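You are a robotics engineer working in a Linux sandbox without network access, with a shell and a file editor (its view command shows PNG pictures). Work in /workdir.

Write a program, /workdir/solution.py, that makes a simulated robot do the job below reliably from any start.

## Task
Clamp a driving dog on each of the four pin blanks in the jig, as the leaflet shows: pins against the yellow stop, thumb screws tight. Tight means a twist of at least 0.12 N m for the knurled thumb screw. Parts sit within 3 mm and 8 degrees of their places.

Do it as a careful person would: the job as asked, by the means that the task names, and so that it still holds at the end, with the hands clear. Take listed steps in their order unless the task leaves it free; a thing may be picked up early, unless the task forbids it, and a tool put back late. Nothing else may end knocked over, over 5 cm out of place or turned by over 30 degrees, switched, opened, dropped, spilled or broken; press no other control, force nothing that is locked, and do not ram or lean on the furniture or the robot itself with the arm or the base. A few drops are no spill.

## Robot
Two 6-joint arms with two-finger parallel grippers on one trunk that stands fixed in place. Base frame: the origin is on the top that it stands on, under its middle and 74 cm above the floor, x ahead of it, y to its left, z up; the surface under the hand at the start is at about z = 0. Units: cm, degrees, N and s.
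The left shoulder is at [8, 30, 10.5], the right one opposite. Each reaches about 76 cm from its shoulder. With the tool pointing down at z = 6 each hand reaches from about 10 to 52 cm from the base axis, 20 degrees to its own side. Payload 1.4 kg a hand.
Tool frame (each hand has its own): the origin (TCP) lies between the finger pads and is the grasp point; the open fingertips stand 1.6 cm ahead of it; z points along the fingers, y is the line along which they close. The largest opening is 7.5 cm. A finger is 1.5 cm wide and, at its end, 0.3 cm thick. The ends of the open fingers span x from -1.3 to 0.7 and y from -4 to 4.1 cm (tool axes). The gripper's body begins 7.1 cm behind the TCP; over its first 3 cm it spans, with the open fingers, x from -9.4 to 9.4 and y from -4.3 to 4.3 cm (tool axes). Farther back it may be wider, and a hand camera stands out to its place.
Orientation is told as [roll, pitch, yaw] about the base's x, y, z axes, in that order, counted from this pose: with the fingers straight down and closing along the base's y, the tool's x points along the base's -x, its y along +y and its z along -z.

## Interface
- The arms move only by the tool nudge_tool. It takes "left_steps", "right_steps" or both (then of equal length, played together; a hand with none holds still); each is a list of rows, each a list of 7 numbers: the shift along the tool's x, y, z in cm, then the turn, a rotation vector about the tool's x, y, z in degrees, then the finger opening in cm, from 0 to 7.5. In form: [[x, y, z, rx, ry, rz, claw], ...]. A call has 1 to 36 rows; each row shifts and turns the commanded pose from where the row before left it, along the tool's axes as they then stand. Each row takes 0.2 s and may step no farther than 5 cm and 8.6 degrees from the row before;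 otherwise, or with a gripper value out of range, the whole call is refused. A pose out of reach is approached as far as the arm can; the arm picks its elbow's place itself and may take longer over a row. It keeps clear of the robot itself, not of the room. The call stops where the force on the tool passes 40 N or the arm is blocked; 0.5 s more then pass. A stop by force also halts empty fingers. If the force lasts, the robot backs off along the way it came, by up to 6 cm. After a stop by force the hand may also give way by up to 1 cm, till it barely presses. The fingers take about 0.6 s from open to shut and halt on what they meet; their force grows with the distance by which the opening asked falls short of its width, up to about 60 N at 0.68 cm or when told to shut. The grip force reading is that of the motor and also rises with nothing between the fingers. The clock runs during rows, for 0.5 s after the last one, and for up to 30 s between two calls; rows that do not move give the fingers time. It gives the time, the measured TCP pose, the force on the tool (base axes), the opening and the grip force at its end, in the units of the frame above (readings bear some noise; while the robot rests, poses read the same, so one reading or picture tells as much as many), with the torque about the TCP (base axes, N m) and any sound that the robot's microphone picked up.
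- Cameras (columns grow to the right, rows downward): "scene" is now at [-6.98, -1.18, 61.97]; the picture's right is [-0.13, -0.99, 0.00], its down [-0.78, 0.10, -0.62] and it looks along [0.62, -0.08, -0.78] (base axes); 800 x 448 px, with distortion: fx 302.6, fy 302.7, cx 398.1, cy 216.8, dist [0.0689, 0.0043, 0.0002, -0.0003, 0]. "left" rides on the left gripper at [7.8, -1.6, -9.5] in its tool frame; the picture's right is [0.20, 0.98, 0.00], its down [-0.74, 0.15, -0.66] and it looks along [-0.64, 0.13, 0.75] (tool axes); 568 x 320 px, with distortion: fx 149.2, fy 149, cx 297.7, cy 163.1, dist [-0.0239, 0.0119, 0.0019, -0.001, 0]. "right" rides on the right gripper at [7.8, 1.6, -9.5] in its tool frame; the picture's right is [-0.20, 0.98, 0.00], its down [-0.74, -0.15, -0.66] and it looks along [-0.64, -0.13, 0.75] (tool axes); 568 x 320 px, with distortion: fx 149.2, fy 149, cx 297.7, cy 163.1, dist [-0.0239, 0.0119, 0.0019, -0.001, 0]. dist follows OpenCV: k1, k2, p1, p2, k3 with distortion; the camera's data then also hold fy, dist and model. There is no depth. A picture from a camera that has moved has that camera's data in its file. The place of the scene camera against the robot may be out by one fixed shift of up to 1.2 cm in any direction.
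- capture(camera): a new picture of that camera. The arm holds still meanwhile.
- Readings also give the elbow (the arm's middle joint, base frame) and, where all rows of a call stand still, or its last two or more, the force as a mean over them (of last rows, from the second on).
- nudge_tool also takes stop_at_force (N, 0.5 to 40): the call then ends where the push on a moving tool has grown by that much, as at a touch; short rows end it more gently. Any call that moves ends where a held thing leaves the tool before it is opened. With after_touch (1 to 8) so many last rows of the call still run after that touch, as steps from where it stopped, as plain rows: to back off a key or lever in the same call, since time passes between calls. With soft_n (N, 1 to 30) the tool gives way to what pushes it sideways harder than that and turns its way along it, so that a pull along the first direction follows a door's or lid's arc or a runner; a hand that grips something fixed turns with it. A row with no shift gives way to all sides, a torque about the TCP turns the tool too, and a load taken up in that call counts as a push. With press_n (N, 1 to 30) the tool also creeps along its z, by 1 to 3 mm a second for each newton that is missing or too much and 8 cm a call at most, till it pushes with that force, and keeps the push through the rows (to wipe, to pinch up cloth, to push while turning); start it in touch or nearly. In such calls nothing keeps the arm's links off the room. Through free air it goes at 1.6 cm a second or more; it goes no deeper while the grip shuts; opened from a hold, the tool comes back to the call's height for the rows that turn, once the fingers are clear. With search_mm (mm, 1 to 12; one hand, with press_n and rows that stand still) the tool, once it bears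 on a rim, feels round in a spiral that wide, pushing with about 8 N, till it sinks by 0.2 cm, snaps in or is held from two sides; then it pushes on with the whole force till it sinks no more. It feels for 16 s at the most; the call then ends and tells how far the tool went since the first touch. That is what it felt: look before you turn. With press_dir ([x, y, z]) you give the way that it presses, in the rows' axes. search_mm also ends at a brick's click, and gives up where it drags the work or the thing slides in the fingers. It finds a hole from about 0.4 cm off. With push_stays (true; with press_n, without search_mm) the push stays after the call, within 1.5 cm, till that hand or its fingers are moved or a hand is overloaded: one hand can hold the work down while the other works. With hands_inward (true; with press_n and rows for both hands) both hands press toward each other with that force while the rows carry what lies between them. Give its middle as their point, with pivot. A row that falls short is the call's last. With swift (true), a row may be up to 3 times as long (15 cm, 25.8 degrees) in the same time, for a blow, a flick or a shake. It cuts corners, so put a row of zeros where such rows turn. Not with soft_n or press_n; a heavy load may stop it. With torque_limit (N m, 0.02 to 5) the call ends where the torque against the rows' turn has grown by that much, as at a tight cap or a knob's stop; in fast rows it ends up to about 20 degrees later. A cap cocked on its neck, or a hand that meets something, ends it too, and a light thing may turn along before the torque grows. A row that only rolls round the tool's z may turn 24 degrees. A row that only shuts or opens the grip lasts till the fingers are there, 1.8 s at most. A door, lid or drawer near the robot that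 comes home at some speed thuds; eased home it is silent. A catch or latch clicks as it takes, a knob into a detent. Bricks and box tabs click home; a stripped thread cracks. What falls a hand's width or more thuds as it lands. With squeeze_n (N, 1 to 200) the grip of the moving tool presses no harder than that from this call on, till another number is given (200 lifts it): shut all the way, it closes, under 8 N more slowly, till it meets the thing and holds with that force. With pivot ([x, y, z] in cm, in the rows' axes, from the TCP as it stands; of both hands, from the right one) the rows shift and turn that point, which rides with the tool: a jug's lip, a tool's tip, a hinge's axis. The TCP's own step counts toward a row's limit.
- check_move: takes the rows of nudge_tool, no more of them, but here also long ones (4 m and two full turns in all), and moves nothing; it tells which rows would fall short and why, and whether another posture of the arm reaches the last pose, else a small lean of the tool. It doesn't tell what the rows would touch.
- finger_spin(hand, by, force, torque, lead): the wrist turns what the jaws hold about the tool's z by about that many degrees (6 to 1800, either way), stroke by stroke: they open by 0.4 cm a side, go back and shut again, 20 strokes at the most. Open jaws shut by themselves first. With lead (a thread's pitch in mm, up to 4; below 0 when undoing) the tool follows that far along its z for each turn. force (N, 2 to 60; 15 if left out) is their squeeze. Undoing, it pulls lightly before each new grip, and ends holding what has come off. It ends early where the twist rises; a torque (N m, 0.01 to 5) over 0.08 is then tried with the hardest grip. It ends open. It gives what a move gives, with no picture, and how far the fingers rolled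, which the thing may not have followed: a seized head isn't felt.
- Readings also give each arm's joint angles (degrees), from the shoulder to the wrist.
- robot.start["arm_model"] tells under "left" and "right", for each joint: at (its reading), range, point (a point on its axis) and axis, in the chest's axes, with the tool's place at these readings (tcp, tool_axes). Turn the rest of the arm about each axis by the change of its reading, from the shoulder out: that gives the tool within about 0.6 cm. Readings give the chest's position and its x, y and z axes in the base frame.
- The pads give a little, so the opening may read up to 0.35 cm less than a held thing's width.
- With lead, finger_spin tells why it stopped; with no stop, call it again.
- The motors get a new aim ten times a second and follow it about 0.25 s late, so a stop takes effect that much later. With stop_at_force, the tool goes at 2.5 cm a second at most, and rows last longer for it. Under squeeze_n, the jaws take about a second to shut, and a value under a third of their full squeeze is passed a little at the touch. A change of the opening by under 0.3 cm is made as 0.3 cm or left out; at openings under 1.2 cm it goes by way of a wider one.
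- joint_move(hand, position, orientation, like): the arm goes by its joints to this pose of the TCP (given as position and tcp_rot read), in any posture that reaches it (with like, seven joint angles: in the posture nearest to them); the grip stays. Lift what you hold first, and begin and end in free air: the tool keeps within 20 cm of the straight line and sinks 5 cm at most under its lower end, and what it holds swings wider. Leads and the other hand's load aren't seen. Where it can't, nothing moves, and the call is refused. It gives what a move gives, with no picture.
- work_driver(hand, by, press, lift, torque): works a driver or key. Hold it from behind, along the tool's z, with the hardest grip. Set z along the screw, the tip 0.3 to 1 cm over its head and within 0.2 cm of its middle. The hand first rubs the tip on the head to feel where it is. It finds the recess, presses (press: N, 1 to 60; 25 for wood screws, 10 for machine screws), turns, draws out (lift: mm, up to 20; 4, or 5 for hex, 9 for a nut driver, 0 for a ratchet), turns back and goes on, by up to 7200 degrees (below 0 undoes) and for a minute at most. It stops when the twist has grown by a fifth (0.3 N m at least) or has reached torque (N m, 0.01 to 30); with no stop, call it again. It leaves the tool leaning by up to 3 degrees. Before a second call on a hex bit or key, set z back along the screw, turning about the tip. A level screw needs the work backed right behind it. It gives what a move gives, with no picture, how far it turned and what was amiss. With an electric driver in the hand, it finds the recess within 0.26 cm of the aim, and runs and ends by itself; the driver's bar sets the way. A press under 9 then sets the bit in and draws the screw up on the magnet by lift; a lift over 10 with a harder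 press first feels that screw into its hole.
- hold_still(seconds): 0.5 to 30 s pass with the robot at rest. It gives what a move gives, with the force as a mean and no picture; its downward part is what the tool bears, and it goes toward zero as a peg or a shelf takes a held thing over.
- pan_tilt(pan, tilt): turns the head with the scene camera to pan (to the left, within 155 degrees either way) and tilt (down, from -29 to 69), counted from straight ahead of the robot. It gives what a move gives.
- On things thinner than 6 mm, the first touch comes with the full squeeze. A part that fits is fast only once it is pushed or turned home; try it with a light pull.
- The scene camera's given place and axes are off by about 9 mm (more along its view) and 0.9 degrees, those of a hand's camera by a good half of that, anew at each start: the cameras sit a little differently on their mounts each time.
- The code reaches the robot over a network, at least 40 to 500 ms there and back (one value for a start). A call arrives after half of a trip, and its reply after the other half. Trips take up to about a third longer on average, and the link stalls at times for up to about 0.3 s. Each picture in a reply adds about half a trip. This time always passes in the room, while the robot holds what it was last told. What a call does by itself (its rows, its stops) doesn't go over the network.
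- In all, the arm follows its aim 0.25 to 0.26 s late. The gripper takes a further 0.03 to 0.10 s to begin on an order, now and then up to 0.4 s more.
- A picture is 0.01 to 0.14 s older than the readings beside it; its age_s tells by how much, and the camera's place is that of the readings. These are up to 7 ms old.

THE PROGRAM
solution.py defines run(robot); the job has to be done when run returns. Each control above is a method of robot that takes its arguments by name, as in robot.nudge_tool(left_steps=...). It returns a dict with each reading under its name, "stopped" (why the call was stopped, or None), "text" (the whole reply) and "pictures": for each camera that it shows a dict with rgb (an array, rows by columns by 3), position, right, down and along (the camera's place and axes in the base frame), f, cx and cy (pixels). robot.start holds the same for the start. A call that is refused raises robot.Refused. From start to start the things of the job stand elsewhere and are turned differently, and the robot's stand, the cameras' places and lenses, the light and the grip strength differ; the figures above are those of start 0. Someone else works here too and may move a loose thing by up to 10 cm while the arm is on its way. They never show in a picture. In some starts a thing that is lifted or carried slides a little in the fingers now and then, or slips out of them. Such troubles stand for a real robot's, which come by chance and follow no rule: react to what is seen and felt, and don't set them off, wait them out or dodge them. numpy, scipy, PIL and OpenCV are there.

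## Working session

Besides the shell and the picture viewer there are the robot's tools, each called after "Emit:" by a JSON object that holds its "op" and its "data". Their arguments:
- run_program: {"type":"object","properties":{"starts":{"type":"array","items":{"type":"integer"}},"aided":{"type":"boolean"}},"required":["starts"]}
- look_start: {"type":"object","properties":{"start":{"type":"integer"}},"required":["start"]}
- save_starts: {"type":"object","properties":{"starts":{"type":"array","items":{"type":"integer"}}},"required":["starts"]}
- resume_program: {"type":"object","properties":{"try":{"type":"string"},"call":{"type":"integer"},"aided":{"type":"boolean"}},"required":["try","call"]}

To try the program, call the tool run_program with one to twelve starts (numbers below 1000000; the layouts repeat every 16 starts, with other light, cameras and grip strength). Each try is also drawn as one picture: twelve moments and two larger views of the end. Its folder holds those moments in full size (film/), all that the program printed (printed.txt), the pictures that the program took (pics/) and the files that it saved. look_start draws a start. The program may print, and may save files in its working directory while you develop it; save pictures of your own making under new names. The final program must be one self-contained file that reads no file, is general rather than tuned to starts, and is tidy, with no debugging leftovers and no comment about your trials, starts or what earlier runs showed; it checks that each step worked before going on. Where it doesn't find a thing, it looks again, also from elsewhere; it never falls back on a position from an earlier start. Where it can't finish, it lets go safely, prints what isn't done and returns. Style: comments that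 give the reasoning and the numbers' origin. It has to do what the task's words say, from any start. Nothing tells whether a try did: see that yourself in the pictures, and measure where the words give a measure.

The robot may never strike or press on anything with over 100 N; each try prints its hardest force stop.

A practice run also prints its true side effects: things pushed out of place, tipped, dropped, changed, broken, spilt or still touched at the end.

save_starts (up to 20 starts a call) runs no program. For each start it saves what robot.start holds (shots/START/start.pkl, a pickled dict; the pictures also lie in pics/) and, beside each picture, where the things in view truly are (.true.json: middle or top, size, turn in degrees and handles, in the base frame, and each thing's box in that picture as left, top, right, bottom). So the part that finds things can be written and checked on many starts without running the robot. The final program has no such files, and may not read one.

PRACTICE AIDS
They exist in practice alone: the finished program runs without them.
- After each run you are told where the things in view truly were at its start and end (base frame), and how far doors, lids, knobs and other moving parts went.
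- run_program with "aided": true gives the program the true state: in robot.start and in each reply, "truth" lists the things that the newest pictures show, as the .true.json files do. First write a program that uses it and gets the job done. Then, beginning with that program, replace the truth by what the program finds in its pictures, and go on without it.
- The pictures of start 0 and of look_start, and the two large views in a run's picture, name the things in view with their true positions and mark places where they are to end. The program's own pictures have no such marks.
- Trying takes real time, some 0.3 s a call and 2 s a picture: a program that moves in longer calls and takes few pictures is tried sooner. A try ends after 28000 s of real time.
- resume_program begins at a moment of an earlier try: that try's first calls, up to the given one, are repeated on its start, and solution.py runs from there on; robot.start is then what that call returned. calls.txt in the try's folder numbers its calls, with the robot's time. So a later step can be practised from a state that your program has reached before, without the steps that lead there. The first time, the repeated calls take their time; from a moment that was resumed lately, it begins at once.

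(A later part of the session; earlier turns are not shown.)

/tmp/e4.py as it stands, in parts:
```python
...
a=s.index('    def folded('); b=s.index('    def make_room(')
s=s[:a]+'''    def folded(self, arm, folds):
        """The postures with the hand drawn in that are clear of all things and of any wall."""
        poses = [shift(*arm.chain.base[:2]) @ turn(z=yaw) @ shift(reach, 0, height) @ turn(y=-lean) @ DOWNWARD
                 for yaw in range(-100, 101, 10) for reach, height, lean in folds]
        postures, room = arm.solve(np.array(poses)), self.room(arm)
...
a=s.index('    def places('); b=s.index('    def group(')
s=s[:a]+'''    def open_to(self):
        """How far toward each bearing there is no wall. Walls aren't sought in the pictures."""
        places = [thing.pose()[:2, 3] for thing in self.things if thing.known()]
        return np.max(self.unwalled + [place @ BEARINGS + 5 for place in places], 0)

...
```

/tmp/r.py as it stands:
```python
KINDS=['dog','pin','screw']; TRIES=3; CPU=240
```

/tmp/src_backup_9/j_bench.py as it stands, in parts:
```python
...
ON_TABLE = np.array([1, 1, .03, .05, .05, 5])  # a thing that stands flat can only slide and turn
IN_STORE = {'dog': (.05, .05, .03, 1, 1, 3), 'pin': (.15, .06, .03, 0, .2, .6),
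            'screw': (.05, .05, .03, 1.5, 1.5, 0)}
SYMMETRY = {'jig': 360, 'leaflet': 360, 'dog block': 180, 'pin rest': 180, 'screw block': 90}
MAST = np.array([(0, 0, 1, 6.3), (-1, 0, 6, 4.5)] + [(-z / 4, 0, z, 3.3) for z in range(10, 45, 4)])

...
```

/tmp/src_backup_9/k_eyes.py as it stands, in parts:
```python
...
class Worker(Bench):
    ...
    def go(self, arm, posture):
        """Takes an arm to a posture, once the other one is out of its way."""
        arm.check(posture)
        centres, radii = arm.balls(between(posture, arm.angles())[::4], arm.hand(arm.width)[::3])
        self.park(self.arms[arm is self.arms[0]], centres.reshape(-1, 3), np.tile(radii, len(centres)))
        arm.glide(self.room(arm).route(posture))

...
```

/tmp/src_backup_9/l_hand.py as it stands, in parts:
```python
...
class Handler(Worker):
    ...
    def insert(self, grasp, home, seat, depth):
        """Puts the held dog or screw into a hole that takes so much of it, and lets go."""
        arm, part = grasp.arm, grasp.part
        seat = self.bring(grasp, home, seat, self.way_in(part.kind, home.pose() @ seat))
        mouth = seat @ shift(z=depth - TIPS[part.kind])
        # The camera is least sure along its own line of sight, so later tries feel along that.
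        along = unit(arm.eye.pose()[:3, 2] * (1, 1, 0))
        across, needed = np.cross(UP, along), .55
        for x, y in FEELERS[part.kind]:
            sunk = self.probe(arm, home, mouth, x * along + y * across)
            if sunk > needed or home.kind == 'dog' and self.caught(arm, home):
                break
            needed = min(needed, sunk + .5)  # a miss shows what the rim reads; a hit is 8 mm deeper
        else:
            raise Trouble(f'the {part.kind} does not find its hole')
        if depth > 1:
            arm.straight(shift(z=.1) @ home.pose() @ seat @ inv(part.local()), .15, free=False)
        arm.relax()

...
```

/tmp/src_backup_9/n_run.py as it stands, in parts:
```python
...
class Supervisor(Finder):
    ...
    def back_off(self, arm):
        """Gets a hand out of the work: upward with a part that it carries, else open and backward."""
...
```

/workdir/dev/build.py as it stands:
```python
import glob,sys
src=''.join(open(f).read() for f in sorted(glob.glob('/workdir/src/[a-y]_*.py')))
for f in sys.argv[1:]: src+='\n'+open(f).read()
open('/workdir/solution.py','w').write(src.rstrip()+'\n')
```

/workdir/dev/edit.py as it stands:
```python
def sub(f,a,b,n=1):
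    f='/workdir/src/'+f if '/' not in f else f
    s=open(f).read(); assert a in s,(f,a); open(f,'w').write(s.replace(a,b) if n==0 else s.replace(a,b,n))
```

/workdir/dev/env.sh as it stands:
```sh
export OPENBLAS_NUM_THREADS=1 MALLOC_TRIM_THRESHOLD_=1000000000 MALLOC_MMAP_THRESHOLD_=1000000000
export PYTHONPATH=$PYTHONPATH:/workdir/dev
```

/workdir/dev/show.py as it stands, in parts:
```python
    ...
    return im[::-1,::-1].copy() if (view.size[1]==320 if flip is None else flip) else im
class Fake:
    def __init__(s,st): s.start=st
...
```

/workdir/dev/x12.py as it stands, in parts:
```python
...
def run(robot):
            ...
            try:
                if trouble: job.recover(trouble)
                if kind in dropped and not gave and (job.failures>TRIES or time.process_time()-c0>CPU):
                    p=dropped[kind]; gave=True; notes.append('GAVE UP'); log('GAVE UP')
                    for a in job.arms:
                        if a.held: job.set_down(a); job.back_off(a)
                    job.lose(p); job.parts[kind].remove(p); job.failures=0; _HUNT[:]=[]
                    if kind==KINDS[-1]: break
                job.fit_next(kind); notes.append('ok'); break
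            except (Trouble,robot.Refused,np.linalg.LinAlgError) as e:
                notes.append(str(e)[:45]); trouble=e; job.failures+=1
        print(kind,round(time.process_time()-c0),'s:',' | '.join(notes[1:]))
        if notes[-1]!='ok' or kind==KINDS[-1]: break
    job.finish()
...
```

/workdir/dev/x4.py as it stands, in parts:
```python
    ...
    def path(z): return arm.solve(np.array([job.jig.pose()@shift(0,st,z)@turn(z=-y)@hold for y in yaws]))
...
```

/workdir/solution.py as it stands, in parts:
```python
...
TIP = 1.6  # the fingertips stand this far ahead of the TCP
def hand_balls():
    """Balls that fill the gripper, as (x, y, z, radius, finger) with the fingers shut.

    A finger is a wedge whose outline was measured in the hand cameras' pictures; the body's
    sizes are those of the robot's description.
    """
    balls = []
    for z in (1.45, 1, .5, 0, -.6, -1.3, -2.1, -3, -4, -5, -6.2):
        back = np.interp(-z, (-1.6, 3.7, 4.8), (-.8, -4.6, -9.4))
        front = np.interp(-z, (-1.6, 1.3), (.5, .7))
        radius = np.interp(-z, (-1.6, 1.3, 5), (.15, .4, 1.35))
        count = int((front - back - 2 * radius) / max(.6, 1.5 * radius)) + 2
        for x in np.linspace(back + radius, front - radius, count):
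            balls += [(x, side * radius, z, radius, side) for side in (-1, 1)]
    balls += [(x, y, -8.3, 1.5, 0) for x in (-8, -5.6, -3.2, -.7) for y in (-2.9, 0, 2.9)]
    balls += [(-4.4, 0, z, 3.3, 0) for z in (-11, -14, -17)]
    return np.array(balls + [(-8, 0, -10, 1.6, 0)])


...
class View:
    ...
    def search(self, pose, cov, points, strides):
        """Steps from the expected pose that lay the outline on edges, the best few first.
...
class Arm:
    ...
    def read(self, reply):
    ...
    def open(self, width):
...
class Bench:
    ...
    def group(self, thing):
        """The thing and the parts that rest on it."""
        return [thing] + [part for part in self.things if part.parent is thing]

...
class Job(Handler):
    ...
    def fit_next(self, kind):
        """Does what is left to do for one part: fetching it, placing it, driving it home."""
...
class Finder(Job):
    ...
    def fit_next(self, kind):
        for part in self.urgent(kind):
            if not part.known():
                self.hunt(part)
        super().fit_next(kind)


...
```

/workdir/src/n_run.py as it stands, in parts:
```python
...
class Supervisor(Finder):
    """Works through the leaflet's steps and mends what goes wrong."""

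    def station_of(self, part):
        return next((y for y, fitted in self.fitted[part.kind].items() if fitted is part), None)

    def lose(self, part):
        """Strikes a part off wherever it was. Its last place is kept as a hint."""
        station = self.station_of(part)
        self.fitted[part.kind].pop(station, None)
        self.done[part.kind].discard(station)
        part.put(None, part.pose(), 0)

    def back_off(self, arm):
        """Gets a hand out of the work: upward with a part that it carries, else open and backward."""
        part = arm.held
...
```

```bash
cd /workdir; cat src/c_shapes.py src/d_belief.py
```

```text
# ------------------------------------------------------------------------------------ shapes
# All sizes were measured by fitting these outlines to close pictures from several sides.

class Shape:
    """Edges for the cameras to find, convex lumps that hide things, and bounds for the arms."""

    def __init__(self):
        self.edges, self.lumps, self.bounds = [], [], []

    @staticmethod
    def layout(outline, level, axis):
        points = np.full((len(outline), 3), float(level))
        points[:, [(axis + 1) % 3, (axis + 2) % 3]] = outline
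        return points

    def prism(self, outline, low, high, axis=2, smooth=False, lumps=(slice(None),), foot=True):
        """An anticlockwise outline drawn out along an axis.

        A smooth side shows only as a silhouette. lumps splits a hollow outline into convex parts.
        Without foot, the lower edges are left out: they are lost in shadow or in the next part.
        """
        a, b, end = self.layout(outline, low, axis), self.layout(outline, high, axis), np.eye(3)[axis]
        sides = unit(np.cross(np.roll(a, -1, 0) - a, end))
        for i in range(len(a)):
            self.edges += [(b[i - 1], b[i], sides[i - 1], end, False),
                           (a[i], b[i], sides[i - 1], sides[i], smooth)]
            if foot:
                self.edges.append((a[i - 1], a[i], sides[i - 1], -end, False))
        for part in lumps:
            sides = unit(np.cross(np.roll(a[part], -1, 0) - a[part], end))
            self.lumps.append(np.c_[np.r_[sides, [end, -end]],
                                    np.r_[(sides * a[part]).sum(1), high, -low]])
        axes = np.roll(np.eye(3), 2 - axis, 1)
        corner, far = a.min(0), b.max(0)
        self.bounds.append((frame((corner + far) / 2, axes), (far - corner) @ axes / 2, smooth))
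        return self

    def box(self, x0, x1, y0, y1, z0, z1, **options):
        return self.prism([(x0, y0), (x1, y0), (x1, y1), (x0, y1)], z0, z1, **options)

    @staticmethod
    def circle(middle, radius, count):
        t = (np.arange(count) + .5) * 2 * np.pi / count
        return middle + radius * (1 + 3.3 / count ** 2) * np.c_[np.cos(t), np.sin(t)]

    def rod(self, radius, low, high, axis=2, middle=(0, 0), **options):
        return self.prism(self.circle(middle, radius, 24), low, high, axis, True, **options)

    def rim(self, radius, level, axis=2, middle=(0, 0), facing=1):
        """The mouth of a hole."""
        a, out = self.layout(self.circle(middle, radius, 16), level, axis), np.eye(3)[axis] * facing
        self.edges += [(a[i - 1], a[i], out, out, False) for i in range(16)]
        return self

    def done(self):
        """Packs the lists into arrays and lays points 1.2 mm apart along the edges."""
        a, b, self.face1, self.face2, self.smooth = map(np.array, zip(*self.edges))
        counts = np.ceil(norm(b - a) / .12).astype(int)
        self.owner = np.repeat(np.arange(len(a)), counts)
        along = np.concatenate([(np.arange(n) + .5) / n for n in counts])[:, None]
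        self.points = a[self.owner] + along * (b - a)[self.owner]
        self.strides = ((b - a) / counts[:, None])[self.owner]
        self.middles = (a + b) / 2
        self.planes = np.concatenate(self.lumps)
        self.first = np.cumsum([0] + [len(lump) for lump in self.lumps[:-1]])
        corner, far = np.r_[a, b].min(0), np.r_[a, b].max(0)
        self.hull = (frame((corner + far) / 2), (far - corner) / 2, False)
        return self

    def hides(self, eye, points):
        """Whether the sight lines from eye to the points pass through the shape."""
        rise = (points - eye) @ self.planes[:, :3].T + 1e-9
        reach = (self.planes[:, 3] - .03 - self.planes[:, :3] @ eye) / rise
        enter = np.maximum.reduceat(np.where(rise < 0, reach, 0), self.first, 1)
        leave = np.minimum.reduceat(np.where(rise > 0, reach, 1), self.first, 1)
        return (enter < leave).any(1)


# The jig's origin is on the table under the middle of the row of holes; x points to the stop.
STATIONS = (-10.5, -3.5, 3.5, 10.5)
RAIL_TOP, STOP_FACE, AXIS_HEIGHT = 4.02, 2.13, 5.64
V_BLOCKS, V_HALF = (-10.6, -3.4), .7


def jig_shape():
    jig = Shape().box(-12.71, 3.25, -15.86, 15.86, 0, .86, foot=False)
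    jig.box(-1.19, 1.23, -12.98, 12.98, .86, RAIL_TOP).box(STOP_FACE, 3.12, -12.96, 12.96, .86, 6.34)
    cheek = np.array([(RAIL_TOP, .775), (4.49, .775), (4.86, .924), (4.86, 1.21), (RAIL_TOP, 1.21)])
    vee = np.array([(0, .86), (1.49, .86), (1.49, 6.05), (1.24, 6.05), (0, 4.815),
                    (-1.24, 6.05), (-1.49, 6.05), (-1.49, .86)])
    for y in STATIONS:
        jig.prism(cheek, y - 1.4, y + 1.4, 1).prism(cheek[::-1] * (1, -1), y - 1.4, y + 1.4, 1)
        jig.rim(.37, RAIL_TOP, middle=(0, y))
        for x in V_BLOCKS:
            jig.prism(vee + (y, 0), x - V_HALF, x + V_HALF, 0, lumps=(slice(5), [4, 5, 6, 7, 0]))
    return jig.done()


# A dog's origin is the middle of its ring, x along the bore, z toward the threaded boss.
BOSS_TOP, TAIL = 1.9, 4.6
# A screw's origin is the middle of its head, a pin's its own middle with x along it.
HEAD_RADIUS, HEAD_HALF, SHANK = 1.09, .5, 2.3
PIN_RADIUS, PIN_HALF = .6, 7.5


def dog_shape():
    dog = Shape().rod(1.7, -.69, .69, 0).rim(.78, .69, 0).rim(.78, -.69, 0, facing=-1)
    dog.rod(.65, 1.4, BOSS_TOP, foot=False).rim(.3, BOSS_TOP)
    return dog.rod(.3, -TAIL, -1.5).done()


def rest_shape():
    rest = Shape()
    for side in (-1, 1):
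        y0, y1 = sorted((3.43 * side, 5. * side))
        rest.box(-8.2, 8.2, y0, y1, 0, 2)
        for x in np.add.outer(PIN_PLACES, (-1.035, 1.035)).ravel():
            rest.box(x - .345, x + .345, y0, y1, 2, 2.68, foot=False)
        rest.box(7.4 * side - .8, 7.4 * side + .8, -3.43, 3.43, 0, .8)
    return rest.done()


def sheet_at(height):
    """How far behind its easel's middle the leaflet is at a height: it leans back by 30 degrees."""
    return height * .571 - 9.9


def leaflet_shape():
    """An A3 sheet on an easel. Only the sheet is sought; the easel is given its full width."""
    low, high = (sheet_at(.4), .4), (sheet_at(26.1), 26.1)
    sheet = Shape().prism([low, (low[0] + .3, .3), (high[0] + .3, 26), high], -21.2, 21.2, 0)
    corners = np.array([(-21.2, *low), (21.2, *low), (21.2, *high), (-21.2, *high)])
    front = np.array([0, -.87, .5])
    sheet.edges = [(corners[i - 1], corners[i], front, -front, False) for i in range(4)]
    sheet.bounds = [(shift(0, sheet_at(13.2), 13.2) @ turn(-30), np.array([21.2, .3, 15]), False),
                    (shift(0, 5.5, 10) @ turn(20), np.array([21.2, .3, 10.6]), False),
                    (shift(0, 0, .3), np.array([21.2, 9.65, .3]), False)]
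    return sheet.done()


PIN_PLACES = (-6.3, -2.1, 2.1, 6.3)
# Pins and screws are drawn a little short, since their chamfered ends look it.
SHAPES = {
    'jig': jig_shape(),
    'leaflet': leaflet_shape(),
    'dog': dog_shape(),
    'pin': Shape().rod(PIN_RADIUS, .06 - PIN_HALF, PIN_HALF - .06, 0).done(),
    'screw': Shape().rod(HEAD_RADIUS, -HEAD_HALF, HEAD_HALF).rod(.3, .12 - SHANK, -.4).done(),
    'dog block': Shape().box(-5.75, 5.75, -5.25, 5.25, 0, 2.8).done(),
    'pin rest': rest_shape(),
    'screw block': Shape().box(-4.5, 4.5, -4.5, 4.5, 0, 1.72).done(),
}
STORES = {'dog': 'dog block', 'pin': 'pin rest', 'screw': 'screw block'}
# where the parts wait in their stores
PLACES = {
    'dog': [shift(x, y, 5) @ turn(z=90) for x in (-3.2, 3.2) for y in (-3.2, 3.2)],
    'pin': [shift(x, 0, 2.6) @ turn(z=90) for x in PIN_PLACES],
    'screw': [shift(x, y, 2.7) for x in (-2.6, 2.6) for y in (-2.6, 2.6)],
}
# balls (x, y, z, radius) round a part that is carried
PART_BALLS = {
    'dog': np.array([(0, 0, 0, 1.8)] + [(0, 0, z, .35) for z in np.linspace(-TAIL + .3, -2, 4)]),
    'pin': np.array([(x, 0, 0, .7) for x in np.linspace(-7, 7, 13)]),
    'screw': np.array([(0, 0, 0, 1.2), (0, 0, .3 - SHANK, .35)]),
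}


# ------------------------------------------------------------------------------- the estimate

class Belief:
    """A Kalman filter over all unknown errors. It also stands for the base frame."""
    kind = 'table'

    def __init__(self):
        self.x, self.cov = np.zeros(0), np.zeros((0, 0))

    def pose(self):
        return np.eye(4)

    def unknowns(self):
        return np.zeros(0, int)

    def add(self, spread):
        index = np.arange(len(spread)) + len(self.x)
        self.x, self.cov = np.pad(self.x, (0, len(index))), np.pad(self.cov, (0, len(index)))
        self.loosen(index, spread)
        return index

    def loosen(self, index, spread):
        """Adds doubt: a spread for each unknown, or a matrix with a likely step in each column."""
        steps = spread if np.ndim(spread) == 2 else np.eye(len(index)) * spread
        self.cov[np.ix_(index, index)] += steps @ steps.T

    @contextmanager
    def trial(self, thing):
        """What is learnt or doubted within is forgotten again, and so is where the thing is put."""
        kept = self.x.copy(), self.cov.copy(), thing.parent, thing.nominal
        yield
        self.x, self.cov, thing.parent, thing.nominal = kept

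    def relation(self, a, b):
        """b's pose in a's frame, the unknowns that bear on it, and its step for each of them."""
        index = np.setxor1d(a.unknowns(), b.unknowns())
        pose, slopes = inv(a.pose()) @ b.pose(), []
        for i in index:
            self.x[i] += 1e-4
            d = inv(a.pose() @ pose) @ b.pose() * 1e4
            self.x[i] -= 1e-4
            slopes.append([*d[:3, 3], *np.degrees([d[2, 1], d[0, 2], d[1, 0]])])
        return pose, index, np.transpose(slopes)

    def expect(self, a, b):
        """b's pose in a's frame and the covariance of its error, in b's axes."""
        pose, index, slopes = self.relation(a, b)
        return pose, slopes @ self.cov[np.ix_(index, index)] @ slopes.T + 1e-6 * np.eye(6)

    def learn(self, a, b, pose, weight, pull=np.zeros(6)):
        """Takes in a measurement of b's pose in a's frame.

        It comes as the curvature (weight) and slope (pull) of its log likelihood at pose, so
        that it may leave some directions open. The second round mends the linearisation.
        """
        before = self.x.copy()
        for _ in range(2):
            now, index, slopes = self.relation(a, b)
            cross = self.cov[:, index] @ slopes.T
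            gain = cross @ np.linalg.inv(np.eye(6) + weight @ slopes @ cross[index])
            miss = slopes @ (self.x - before)[index] - gap(pose, now)
            self.x = before + gain @ (weight @ miss + pull)
        self.cov -= gain @ weight @ cross.T
        self.cov = (self.cov + self.cov.T) / 2


class Thing:
    """Something rigid whose pose on its parent (the table, a store, a hand) is uncertain."""

    def __init__(self, belief, kind, parent=None, pose=np.eye(4), spread=np.zeros(6)):
        self.belief, self.kind, self.shape = belief, kind, SHAPES.get(kind)
        self.index = belief.add(np.zeros(6))
        self.put(parent, pose, spread)

    def put(self, parent, pose, spread):
        """Forgets what was known; with no parent, the thing's place is unknown."""
        self.parent, self.nominal = parent, pose
        self.belief.x[self.index] = self.belief.cov[self.index] = self.belief.cov[:, self.index] = 0
        self.loosen(spread)

    def loosen(self, spread):
        self.belief.loosen(self.index, spread)

    def pass_to(self, parent, spread, snap=None):
        """Changes the parent and keeps what is known of the pose.

        snap turns that pose into the one that the new parent enforces, and also gives the
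        directions (rows of steps) in which it does.
        """
        pose, index, slopes = self.belief.relation(parent, self)
        if snap:
            pose, fixed = snap(pose)
            slopes = slopes - fixed.T @ fixed @ slopes
        cov = self.belief.cov
        cross = slopes @ cov[index]
        cross[:, self.index] = cross[:, index] @ slopes.T
        cov[self.index], cov[:, self.index] = cross, cross.T
        self.parent, self.nominal, self.belief.x[self.index] = parent, pose, 0
        self.loosen(spread)

    def local(self):
        return self.nominal @ step(self.belief.x[self.index])

    def pose(self):
        return self.parent.pose() @ self.local()

    def unknowns(self):
        return np.r_[self.parent.unknowns(), self.index]

    def known(self):
        return self.parent is not None and (not isinstance(self.parent, Thing) or self.parent.known())
```

```bash
cd /workdir; cat src/e_view.py src/f_plan_view.py
```

```text
# ------------------------------------------------------------------------------------ seeing

BINS = 8  # edge directions are told apart in steps of 22.5 degrees


def ramp(value, zero, one):
    return np.clip((value - zero) / (one - zero), 0, 1).astype(np.float32)


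def sample(image, pixels, method=cv2.INTER_LINEAR):
    return cv2.remap(image, pixels.astype(np.float32), None, method)


def shadowed(eye, points, centres, radii):
    """Whether the sight lines from eye to the points pass through any of the balls."""
    rays, centres = points - eye, centres - eye
    dots, lengths = rays @ centres.T, norm(rays)[:, None] ** 2
    t = np.clip(dots / lengths, 0, 1)
    return (norm(centres) ** 2 - t * (2 * dots - t * lengths) < radii ** 2).any(1)


def blocked(eye, points, things, hidden):
    """Adds to the hidden points those whose sight lines from eye pass through any of the things."""
    for thing in things:
        if thing.known():
            pose, (middle, half, _) = thing.pose(), thing.shape.hull
            near = ~hidden & shadowed(eye, points, (pose @ middle)[None, :3, 3], norm(half))
            if near.any():
                hidden[near] = thing.shape.hides(apply(inv(pose), eye), apply(inv(pose), points[near]))
    return hidden


class Fit:
    """An outline laid on a picture: its pose before the camera and how well the edges agree."""
    pose, weight, pull = np.eye(4), np.zeros((6, 6)), np.zeros(6)
    count, quality, surprise = 0, 0., 0.

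    def merit(self):
        """Edges found beyond the third that clutter yields by chance, less the prior's doubt."""
        return (self.quality - .3) * self.count - self.surprise / 2


class View:
    """One picture, with the camera that took it and whatever may stand in its way."""

    def __init__(self, picture, eye, things, balls):
        self.eye, self.belief, self.things, self.balls = eye, eye.belief, things, balls
        self.focal = np.array([picture['f'], picture['fy']])
        self.centre, self.lens = np.array([picture['cx'], picture['cy']]), picture['dist']
        image = picture['rgb'].astype(np.float32)
        self.size = np.array(image.shape[1::-1])
        # Exposure differs between cameras, so all are brought to one brightness.
        self.image = image * (130 / np.percentile(image[::4, ::4].mean(2), 70)).astype(np.float32)
        self.nearest, self.taken = None, np.zeros(image.shape[:2], np.float32)

    def pixels(self, points):
        p = points[..., :2] / np.maximum(points[..., 2:], .1)
        r = np.minimum(norm(p)[..., None] ** 2, 9)
        k1, k2, p1, p2, k3 = self.lens
        skew = np.array([p2, p1])
        bent = p * (1 + r * (k1 + r * (k2 + r * k3)) + 2 * (p @ skew)[..., None]) + r * skew
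        return bent * self.focal + self.centre

    def framed(self, points, border=3):
        uv = self.pixels(points)
        return (points[..., 2] > 1) & ((uv > border) & (uv < self.size - 1 - border)).all(-1)

    def outline(self, group, spacing=3.):
        """Visible points, some pixels apart, on a group's edges, in its first member's frame."""
        camera, home = self.eye.pose(), inv(group[0].pose())
        points, strides = [], []
        for thing in group:
            shape, pose = thing.shape, thing.pose()
            seen = inv(camera) @ pose
            sight = inv(seen)[:3, 3] - shape.middles
            one, two = (sight * shape.face1).sum(1) > 0, (sight * shape.face2).sum(1) > 0
            facing = np.where(shape.smooth, one ^ two, one | two)[shape.owner]
            p, s = shape.points[facing], shape.strides[facing]
            inside = self.framed(apply(seen, p))
            p, s = p[inside], s[inside]
            run = np.cumsum(norm(self.pixels(apply(seen, p + s)) - self.pixels(apply(seen, p))))
            kept = np.diff(run // spacing, prepend=0) > 0
            points.append(apply(pose, p[kept]))
            strides.append(s[kept] @ pose[:3, :3].T)
        points, strides = np.concatenate(points), np.concatenate(strides)
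        if group[0].kind != 'fingers':
            free = ~self.hidden(points)
            points, strides = points[free], strides[free]
        return apply(home, points), strides @ home[:3, :3].T

    def hidden(self, points):
        eye = self.eye.pose()[:3, 3]
        return blocked(eye, points, self.things, shadowed(eye, points, *self.balls))

    def explain(self, but):
        """Sets aside the edges of all known things but one, so that its outline cannot lean on them."""
        things = [thing for thing in self.things if thing.known() and thing is not but]
        points = apply(inv(self.eye.pose()) @ things[0].pose(), self.outline(things, .7)[0])
        self.taken[tuple(np.rint(self.pixels(points)).astype(int).T[::-1])] = 1
        self.nearest, self.taken = None, cv2.dilate(self.taken, cv2.getStructuringElement(cv2.MORPH_CROSS, (3, 3)))

    def shelve(self, lost):
        """Keeps the picture for a search: the camera's pose is fixed, and misleading areas are set aside.

        Those are the print on the leaflet, the gleam on other parts, and the arms.
        """
        camera = self.eye.pose()
        self.eye = Thing(self.belief, 'camera', self.belief, camera, [.07] * 3 + [.2] * 3)
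        for thing in self.things:
            if thing.known() and thing.kind in ('leaflet', *STORES):
                middle = thing.shape.hull[0][:3, 3]
                points = apply(inv(camera) @ thing.pose(), middle + 1.13 * (thing.shape.points - middle))
                uv = self.pixels(points[points[:, 2] > .3 * norm(points)]).astype(np.int32)
                if len(uv):
                    cv2.fillConvexPoly(self.taken, cv2.convexHull(uv), 1)
        self.balls = self.balls[0], self.balls[1] + .25
        self.explain(but=lost)

    def project(self, pose, points, strides):
        """Pixels, directions across the edges, and the pixels' motion for each step of the pose."""
        uv = self.pixels(apply(pose, points))
        across = unit(self.pixels(apply(pose, points + strides / 10)) - uv)[:, ::-1] * (-1, 1)
        flow = [self.pixels(apply(pose @ step(d), points)) - uv for d in np.eye(6) * 1e-3]
        return uv, across, np.stack(flow, -1) * 1e3

    def edge_table(self):
        """For each direction and pixel, the nearest edge pixel that runs about that way."""
        if self.nearest is None:
            soft = cv2.GaussianBlur(self.image, (0, 0), .7)
            gx, gy = cv2.Sobel(soft, -1, 1, 0), cv2.Sobel(soft, -1, 0, 1)
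            edges = cv2.Canny(gx.astype(np.int16), gy.astype(np.int16), 25, 50, L2gradient=True) > 255 * self.taken
            twice = np.arctan2(2 * (gx * gy).sum(2), (gx * gx - gy * gy).sum(2))
            tables = []
            for k in range(BINS):
                chosen = edges & (np.cos(twice - 2 * np.pi * k / BINS) > .7)
                chosen[0, 0] = True
                _, label = cv2.distanceTransformWithLabels(
                    (~chosen).astype(np.uint8), cv2.DIST_L2, 5, labelType=cv2.DIST_LABEL_PIXEL)
                tables.append(np.argwhere(chosen)[:, ::-1].astype(np.int16)[label - 1])
            self.nearest = np.array(tables)
        return self.nearest

    def toward_edges(self, uv, across):
        """For each pixel, the step to the nearest edge that lies the same way."""
        kind = np.rint(np.arctan2(across[:, 1], across[:, 0]) * BINS / np.pi).astype(int) % BINS
        cell = np.clip(np.rint(uv), 0, self.size - 1).astype(int)
        return self.edge_table()[kind, cell[..., 1], cell[..., 0]] - uv

    def scan(self, thing, shifts):
        """Tries a thing's outline at many shifts on its parent; returns the best score and its shift."""
        points, strides = self.outline([thing], 4)
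        if len(points) < 9:
            return -np.inf, shifts[0]
        thin = slice(None, None, len(points) // 50 + 1)
        camera, pose = inv(self.eye.pose()) @ thing.parent.pose(), thing.local()
        uv, ahead = self.pixels(apply(camera @ pose, [points[thin], (points + strides / 10)[thin]]))
        motion = self.pixels(apply(camera, pose[:3, 3] + shifts)) - self.pixels((camera @ pose)[:3, 3])
        misses = norm(self.toward_edges(uv + motion[:, None], (ahead - uv)[:, ::-1] * (-1, 1)))
        scores = (np.exp(-.5 * (misses / 1.7) ** 2) - .45).sum(1) / np.sqrt(len(uv))
        return scores.max(), shifts[scores.argmax()]

    def search(self, pose, cov, points, strides):
        """Steps from the expected pose that lay the outline on edges, the best few first.

        Thousands of draws from the prior are ranked by their distance to like edges, and the
        best of them are pulled onto those edges.
        """
        thin = slice(None, None, len(points) // 160 + 1)
        uv, across, flow = self.project(pose, points[thin], strides[thin])
        slopes = np.einsum('ni,nik->nk', across, flow)
        doubt = np.sqrt(np.einsum('nik,kl,nil', flow, cov, flow) / len(uv))
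        if doubt < 1.2:
            return [np.zeros(6)]
        firm = np.linalg.inv(cov)

        def misses(moves):
            turned = Rotation.from_rotvec(moves[:, 3:], degrees=True).as_matrix()
            moved = points[thin] @ turned.transpose(0, 2, 1) + moves[:, None, :3]
            return self.toward_edges(self.pixels(apply(pose, moved)), across)

        def ranked(moves, reach):
            near = np.exp(-.5 * (norm(misses(moves)) / reach) ** 2).sum(1)
            return moves[np.argsort(.25 * ((moves @ firm) * moves).sum(1) - near)]

        draws = np.random.default_rng(0).normal(size=(int(min(3000, 100 + 30 * doubt ** 2)), 6))
        draws[0] = 0
        reach = np.clip(doubt / 3, 1.5, 5)
        moves = ranked(1.3 * draws @ np.linalg.cholesky(cov).T, reach)[:120]
        for reach in np.geomspace(reach * 1.5, 1.2, 8):
            miss = misses(moves)
            weighted = (1 + (norm(miss) / reach) ** 2)[..., None] ** -2 * slopes / reach ** 2
            pull = np.einsum('hnk,hn->hk', weighted, (miss * across).sum(2)) - moves @ firm
            curve = weighted.transpose(0, 2, 1) @ slopes + firm
            moves = moves + np.linalg.solve(curve, pull[..., None])[..., 0]
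        best = []
        for move in ranked(moves, 1):
            if len(best) < 3 and all(norm(flow @ (move - other)).mean() > 1.5 for other in best):
                best.append(move)
        return best

    def edges_near(self, uv, across, reach):
        """Offset across each point to the likeliest edge, to a fraction of a pixel, and its strength."""
        offsets = np.arange(-np.ceil(reach) - 1, np.ceil(reach) + 1.1, .5)
        comb, along = uv[:, None] + offsets[:, None] * across[:, None], across[:, None, ::-1] * (1, -1)
        before, on, after = (sample(self.image, comb + k * along, cv2.INTER_CUBIC) for k in (-1, 0, 1))
        profile = (before + on + after) / 3
        # A lens blurs light, which is about the square of a pixel's value; on the values
        # themselves, a blurred edge seems to lie up to a pixel inside its darker side.
        slope = norm(profile[:, 2:] ** 2 - profile[:, :-2] ** 2)
        left, mid, right = slope[:, :-2], slope[:, 1:-1], slope[:, 2:]
        peak = (mid >= left) & (mid > right)
        offset = offsets[2:-2] + peak * .25 * (right - left) / np.maximum(2 * mid - left - right, 1e-6)
        # An edge counts half if it crosses at 30 degrees, or is as faint as the grain of wood or picture.
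        contrast, askew = norm(profile[:, 3:-1] - profile[:, 1:-3]), norm(after - before)[:, 2:-2] / 2
        faint = np.hypot(5, profile[:, 2:-2].mean(2) / 15)
        strength = peak * contrast ** 2 / (contrast ** 2 + 3 * askew ** 2 + faint ** 2)
        pick = np.arange(len(uv)), np.argmax(strength * np.exp(-(offset / reach) ** 2), 1)
        return offset[pick], strength[pick]

    def refine(self, expected, cov, move, points, strides):
        fit, firm = Fit(), np.linalg.inv(cov)
        fit.pose = expected @ step(move)
        for reach in (2.5, 2, 1.5, 1.5):
            uv, across, flow = self.project(fit.pose, points, strides)
            offset, strength = self.edges_near(uv, across, reach)
            fresh = sample(self.taken, (uv + offset[:, None] * across)[None])[0] < .5
            strength = strength * fresh * self.framed(apply(fit.pose, points))
            slopes, move = np.einsum('ni,nik->nk', across, flow), np.zeros(6)
            for scale in (.7, .5, .35, .35):
                # Neighbouring points err alike, so each counts as if it were good to 0.7 pixels.
                trust = strength / (1 + ((offset - slopes @ move) / (reach * scale)) ** 2) ** 2 / .5
                fit.weight = (slopes.T * trust) @ slopes
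                pull = slopes.T @ (trust * offset) - firm @ gap(expected, fit.pose)
                move = np.linalg.solve(fit.weight + firm, pull)
            fit.pose, offset = fit.pose @ step(move), offset - slopes @ move
        fit.pull, moved = slopes.T @ (trust * offset), gap(expected, fit.pose)
        fit.count, fit.surprise = fresh.sum(), moved @ firm @ moved
        fit.quality = np.sum(ramp(strength, .15, .6) * (abs(offset) < .7)) / max(fit.count, 12)
        return fit

    def fit(self, group):
        """Fits the outline of things that move as one, starting from what is believed of the first."""
        points, strides = self.outline(group)
        if len(points) < 12:
            return Fit()
        expected, cov = self.belief.expect(self.eye, group[0])
        return max((self.refine(expected, cov, move, points, strides)
                    for move in self.search(expected, cov, points, strides)), key=Fit.merit)

    def trawl(self, thing, parent, poses, shifts, spread, count):
        """Seeks a thing at many poses, each shifted about, and fits it at the likeliest; the best first.

        The spread is given in the parent's axes.
        """
        rough, fits = [], []
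        with self.belief.trial(thing):
            for pose in poses:
                thing.put(parent, pose, 0)
                score, aside = self.scan(thing, shifts)
                rough.append((score, frame(aside) @ pose))
            for _, pose in sorted(rough, key=lambda guess: -guess[0])[:count]:
                thing.put(parent, pose, steps_in(pose, spread))
                fits.append(self.fit([thing]))
        return sorted(fits, key=Fit.merit, reverse=True)

    def accept(self, thing, fit):
        # However many edges agree, the shapes themselves are only true to 0.1 mm and 0.05 degrees.
        floor = np.linalg.inv(np.eye(6) + fit.weight * np.repeat((.01, .05), 3) ** 2)
        self.belief.learn(self.eye, thing, fit.pose, floor @ fit.weight, floor @ fit.pull)


CELL = .4
TABLE_X, TABLE_Y = np.arange(-6, 102, CELL), np.arange(-84, 60, CELL)  # all that the arms can reach
TABLE = np.dstack(np.broadcast_arrays(TABLE_X[:, None], TABLE_Y, 0))
PADDED = (320, 384)


class TopView:
    """A picture laid out flat at a given height, to find things wherever they stand.

    Colours are taken as log ratios against the table's wood, which cancels the light's cast.
    """

    def __init__(self, view):
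        self.view = view
        logs = np.log(cv2.GaussianBlur(view.image, (0, 0), .7) + 8)
        red, green, blue = cv2.split(logs)
        self.colours = np.dstack([logs.mean(2), red - blue, green - (red + blue) / 2])
        flat, seen = self.flat(0)
        near = norm(TABLE - (25, -15, 0)) < 40  # the table before the robot
        wood = flat[(seen > 0) & near]
        wood = wood[wood[:, 1] > .1]
        self.colours -= np.median(wood, 0) if len(wood) else (4.8, .4, .04)

    def flat(self, height):
        camera = self.view.eye.pose()
        grid = TABLE + UP * height
        points = apply(inv(camera), grid)
        coarse = grid[1::3, 1::3]
        seen = self.view.framed(points[1::3, 1::3])
        seen[seen] = ~self.view.hidden(coarse[seen])
        return sample(self.colours, self.view.pixels(points)), np.kron(seen, np.ones((3, 3), np.float32))

    def layer(self, name, height):
        """The spectrum of a colour's evidence: from -1 to 1, and 0 where the table isn't seen."""
        flat, seen = self.flat(height)
        light, warm, green = cv2.split(flat)
        if name == 'lines':  # twice the direction across the edges, as cosine and sine
            soft = cv2.GaussianBlur(light, (0, 0), .5)
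            slope = cv2.Sobel(soft, -1, 0, 1) + 1j * cv2.Sobel(soft, -1, 1, 0)
            twice = slope ** 2 / (abs(slope) ** 2 + .5)
            return rfft2(np.float32([twice.real, twice.imag]) * seen, PADDED)
        yes = {'blue': ramp(warm, -.4, -.6),
               'yellow': ramp(warm, .1, .35) * ramp(green, .08, .16),
               'white': ramp(light, 0, .25) * ramp(warm, -.15, -.27),
               'dark': ramp(light, -.35, -.8),
               'grey': ramp(warm, -.03, -.25)}[name]
        return rfft2((2 * yes - 1) * seen, PADDED)

    def candidates(self, marks, yaws, doubt):
        """The best poses on the table for a pattern of marks, as (score, pose), best first.

        A mark is (colour, height, points, weight); a full match scores about 1. What is taken
        off for an unlikely place is in doubt, and for an unlikely turn in yaws, as (yaw, doubt).
        """
        layers = {key: self.layer(*key) for key in {mark[:2] for mark in marks}}
        best, best_yaw = np.full(doubt.shape, -9.), 0
        for yaw, odd in yaws:
            kernels, spectrum = {key: np.zeros(PADDED, np.float32) for key in layers}, 0
            for name, height, points, weight in marks:
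                cells = np.rint(points @ turn(z=yaw)[:2, :2].T / CELL).astype(int)
                np.add.at(kernels[name, height], tuple(-cells.T), weight / len(cells))
            for key, layer in layers.items():
                if key[0] == 'lines':
                    layer = np.tensordot(np.float32(turn(z=2 * yaw)[:2, 0]), layer, 1)
                spectrum = spectrum + layer * rfft2(kernels[key])
            score = irfft2(spectrum, PADDED)[:len(TABLE_X), :len(TABLE_Y)] - doubt - odd
            best_yaw, best = np.where(score > best, yaw, best_yaw), np.maximum(best, score)
        while True:
            i, j = np.unravel_index(best.argmax(), best.shape)
            yield best[i, j], shift(TABLE_X[i], TABLE_Y[j]) @ turn(z=best_yaw[i, j])
            best[max(i - 8, 0):i + 9, max(j - 8, 0):j + 9] = -9


def patch(x0, x1, y0, y1, spacing=.25):
    return np.mgrid[x0:x1 + .01:spacing, y0:y1 + .01:spacing].reshape(2, -1).T


def band(inner, outer):
    points = patch(-outer, outer, -outer, outer)
    return points[(norm(points) >= inner) & (norm(points) <= outer)]


def pattern(kind, places):
    """Marks by which a thing shows from above; places are the poses of the parts that it holds."""
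    def around(points):
        return np.concatenate([points + place[:2, 3] for place in places])

    if kind == 'jig':
        border = np.r_[patch(-15.5, -14, -16, 16), patch(-13, 3, 17, 18.5), patch(-13, 3, -18.5, -17)]
        return [('blue', .9, patch(-12.5, 0, -15.5, 15.5), .5), ('blue', .9, border, -.2),
                ('yellow', 5.3, patch(2.2, 3, -12.5, 12.5), .3)]
    if kind == 'leaflet':
        def strips(name, height, weight, *spans):
            y = sheet_at(height)
            return name, height, np.concatenate([patch(*span, y, y) for span in spans]), weight

        sides = (-25, -22), (22, 25)
        return [strips('white', 1, .15, (-20, 20)), strips('white', 11, .15, (-20, 20)),
                strips('white', 22, .15, (-20, 20)), strips('white', 29, -.1, (-20, 20)),
                strips('white', 1, -.05, *sides), strips('white', 11, -.05, *sides),
                strips('white', 22, -.05, *sides), ('white', 1, patch(-20, 20, -14, -11.5), -.1),
                strips('blue', 16.5, .08, (-17, -11)), strips('blue', 5.4, .12, (-3, 3), (9, 19))]
    if kind == 'pin rest':
        return [('lines', 2.6, around(patch(-.6, .6, -7, 7)), 2),
                ('lines', 2.6, around(np.r_[patch(1.8, 2.4, -7, 7), patch(-2.4, -1.8, -7, 7)]), -2)]
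    name, height, size = ('grey', 5.3, 1) if kind == 'dog block' else ('dark', 2.9, .8)
    return [(name, height, around(band(0, size)), .5), (name, height, around(band(2.2, 3.1)), -.5)]
```

```bash
cd /workdir; . dev/env.sh; cat > /tmp/e2.py <<'EOF'
import sys; sys.path.insert(0,'/workdir/dev')
from edit import sub
sub('l_hand.py','that takes so much of it, and lets go."""','that takes so much of it."""')
sub('f_plan_view.py','''CELL = .4
''','''# ---------------------------------------------------------------------- the table from above

CELL = .4  # about two of the head camera's pixels on the table
''')
sub('f_plan_view.py','''PADDED = (320, 384)
''','''PADDED = (320, 384)  # the size of its spectrum, with a margin so that a pattern doesn't wrap round
''')
sub('j_bench.py','''IN_STORE = {''','''# The play that a part has in its hole or notch.
IN_STORE = {''')
sub('j_bench.py','''MAST = np.array(''','''# Balls (x, y, z, radius) round the post that carries the head.
MAST = np.array(''')
sub('m_loose.py','''    """Works through the leaflet's steps and mends what goes wrong."""
''','''    """Works through the leaflet's steps and mends what goes wrong."""

    def __init__(self, robot):
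        super().__init__(robot)
        # A ValueError comes from a fit or a posture that has no solution.
        self.mishaps = Trouble, robot.Refused, ValueError
''') if False else None
EOF
python /tmp/e2.py; grep -n "class Supervisor" -A4 src/*.py; grep -n "suppress(\|except" src/*.py
```

```text
src/n_run.py:3:class Supervisor(Finder):
src/n_run.py-4-    """Works through the leaflet's steps and mends what goes wrong."""
src/n_run.py-5-
src/n_run.py-6-    def station_of(self, part):
src/n_run.py-7-        return next((y for y, fitted in self.fitted[part.kind].items() if fitted is part), None)
src/g_arm.py:150:        with suppress(self.robot.Refused):
src/g_arm.py:278:                with suppress(Stopped):
src/m_job.py:177:        except Stopped as stop:
src/n_run.py:34:        with suppress(Trouble):
src/n_run.py:52:            with suppress(Stopped):  # one arm may be hemmed in till the other has drawn back
src/n_run.py:79:            except (Trouble, self.robot.Refused, np.linalg.LinAlgError) as error:
src/n_run.py:86:            with suppress(Trouble):
src/n_run.py:90:            with suppress(Trouble):
src/n_run.py:101:    except Trouble as trouble:
```

```bash
cd /workdir; . dev/env.sh; cat > /tmp/e3.py <<'EOF'
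import sys; sys.path.insert(0,'/workdir/dev')
from edit import sub
sub('n_run.py','''    """Works through the leaflet's steps and mends what goes wrong."""
''','''    """Works through the leaflet's steps and mends what goes wrong."""

    def __init__(self, robot):
        super().__init__(robot)
        self.mishaps = Trouble, robot.Refused, ValueError  # the last from a fit or posture with no solution
''')
sub('n_run.py','''except (Trouble, self.robot.Refused, np.linalg.LinAlgError) as error:''','''except self.mishaps as error:''')
sub('n_run.py','''            with suppress(Trouble):
                self.back_off(arm)
                if arm.held:''','''            with suppress(*self.mishaps):
                self.back_off(arm)
                if arm.held:''')
sub('n_run.py','''            with suppress(Trouble):
                if arm.held:''','''            with suppress(*self.mishaps):
                if arm.held:''')
sub('n_run.py','''    except Trouble as trouble:
        print(f'Cannot begin: {trouble}')''','''    except job.mishaps as error:
        print(f'Cannot begin: {error}')''')
EOF
python /tmp/e3.py; sed -i 's/class F: start=st\[.start.\]/class F: start=st["start"]; Refused=KeyError/' dev/dbg.py; grep -n "class F" dev/dbg.py; grep -n "class Fake" -A2 dev/show.py; sed -i 's/^class Fake:$/class Fake:\n    Refused=KeyError/' dev/show.py; grep -n "Refused" dev/dry.py dev/dry2.py | head; python dev/build.py; python - <<'EOF'
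import ast,re,collections
s=open('/workdir/solution.py').read(); t=ast.parse(s)
print(len(s.splitlines()),'lines; longest',max(map(len,s.splitlines())),'over 120:',[i+1 for i,l in enumerate(s.splitlines()) if len(l)>120])
names=collections.Counter(re.findall(r'[A-Za-z_]\w*',s))
defs=[n.name for n in ast.walk(t) if isinstance(n,(ast.FunctionDef,ast.ClassDef))]
for n in t.body:
    if isinstance(n,ast.Assign):
        defs+=[x.id for x in ast.walk(n.targets[0]) if isinstance(x,ast.Name)]
    if isinstance(n,(ast.Import,ast.ImportFrom)): defs+=[a.asname or a.name for a in n.names]
print('unused',[d for d in defs if names[d]<2])
attrs=set(re.findall(r'self\.(\w+)',s)); print('attrs once',[a for a in attrs if names[a]<2])
L=s.splitlines()
for i,l in enumerate(L):
    if l.startswith('# ---'): print(i+1,[x=='' for x in L[i-3:i]],L[i+1][:10]=='' ,len(l))
for i,l in enumerate(L):
    if l.startswith(('def ','class ')) and not (L[i-1]=='' and (L[i-2]=='' or L[i-2].startswith('# ---') or L[i-3].startswith('# ---'))): print('spacing',i+1,l)
print([l for l in L if re.search(r'\b(trial|start \d|run \d|debug|earlier|tried|practice)\b',l) and '#' in l])
EOF
```

```text
84:    class F: start=st["start"]; Refused=KeyError
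12:class Fake:
13-    def __init__(s,st): s.start=st
14-STARTS=sorted(int(d) for d in os.listdir('/workdir/shots'))
dev/dry.py:4:    class Refused(Exception): pass
2474 lines; longest 120 over 120: []
unused ['TIP']
attrs once []
33 [False, True, True] True 93
94 [False, True, True] True 93
214 [False, True, True] False 93
381 [False, True, True] True 94
494 [False, True, True] True 93
765 [False, True, True] True 93
876 [False, True, True] True 93
1157 [False, True, True] True 92
1295 [False, False, False] True 94
1396 [False, True, True] True 96
1485 [False, False, False] True 93
1640 [False, True, True] True 95
1875 [False, True, True] True 93
2151 [False, True, True] True 97
2365 [False, True, True] True 92
["# The spots about a hole at which a tip is tried, along the camera's line of sight and across it."]
```

```bash
cd /workdir; . dev/env.sh; python - <<'EOF'
import glob,re
for f in sorted(glob.glob('/workdir/src/[a-y]_*.py')):
    s=open(f).read()
    s=re.sub(r'^# -{5,} (.*)$',lambda m:'# '+'-'*(90-len(m.group(1)))+' '+m.group(1),s,flags=re.M)
    s=s.replace('np.interp(-z, (-1.6,','np.interp(-z, (-TIP,')
    open(f,'w').write(s.rstrip()+'\n\n\n')
EOF
python dev/build.py; grep -n "TIP\b" solution.py; python - <<'EOF'
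L=open('/workdir/solution.py').read().splitlines()
print([(i+1,len(l)) for i,l in enumerate(L) if l.startswith('# ---') and (L[i-1] or L[i-2] or not L[i-3] or len(l)!=93)])
print([i+1 for i in range(3,len(L)) if not (L[i] or L[i-1] or L[i-2])], [i+1 for i,l in enumerate(L) if l!=l.rstrip()])
EOF
echo "KINDS=['dog','screw']; TRIES=5; CPU=420" > /tmp/r.py; sed -i 's/except (Trouble,robot.Refused,np.linalg.LinAlgError) as e/except (Trouble,robot.Refused,np.linalg.LinAlgError) as e/' dev/x12.py; rm -rf /tmp/src_backup_9; cp -r src /tmp/src_backup_9; cp solution.py /tmp/final_candidate.py; python dev/build.py dev/dbg.py /tmp/r.py dev/x12.py; python -c "import ast;ast.parse(open('solution.py').read())"
```

```text
98:TIP = 1.6  # the fingertips stand this far ahead of the TCP
109:        back = np.interp(-z, (-TIP, 3.7, 4.8), (-.8, -4.6, -9.4))
110:        front = np.interp(-z, (-TIP, 1.3), (.5, .7))
111:        radius = np.interp(-z, (-TIP, 1.3, 5), (.15, .4, 1.35))
[]
[] []
```

```bash
cd /workdir; . dev/env.sh; python - <<'EOF'
s=open('dev/x12.py').read()
s=s.replace("job.fit_next(kind); notes.append('ok'); break","job.fit_next(kind); notes.append('ok' if kind not in dropped or dropped[kind] in job.fitted[kind].values() else 'ok OTHER'); break")
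s=s.replace("if notes[-1]!='ok' or","if notes[-1][:2]!='ok' or")
open('dev/x12.py','w').write(s)
EOF
python dev/build.py dev/dbg.py /tmp/r.py dev/x12.py; python -c "import ast;ast.parse(open('solution.py').read())"
```

```text
(no output)
```

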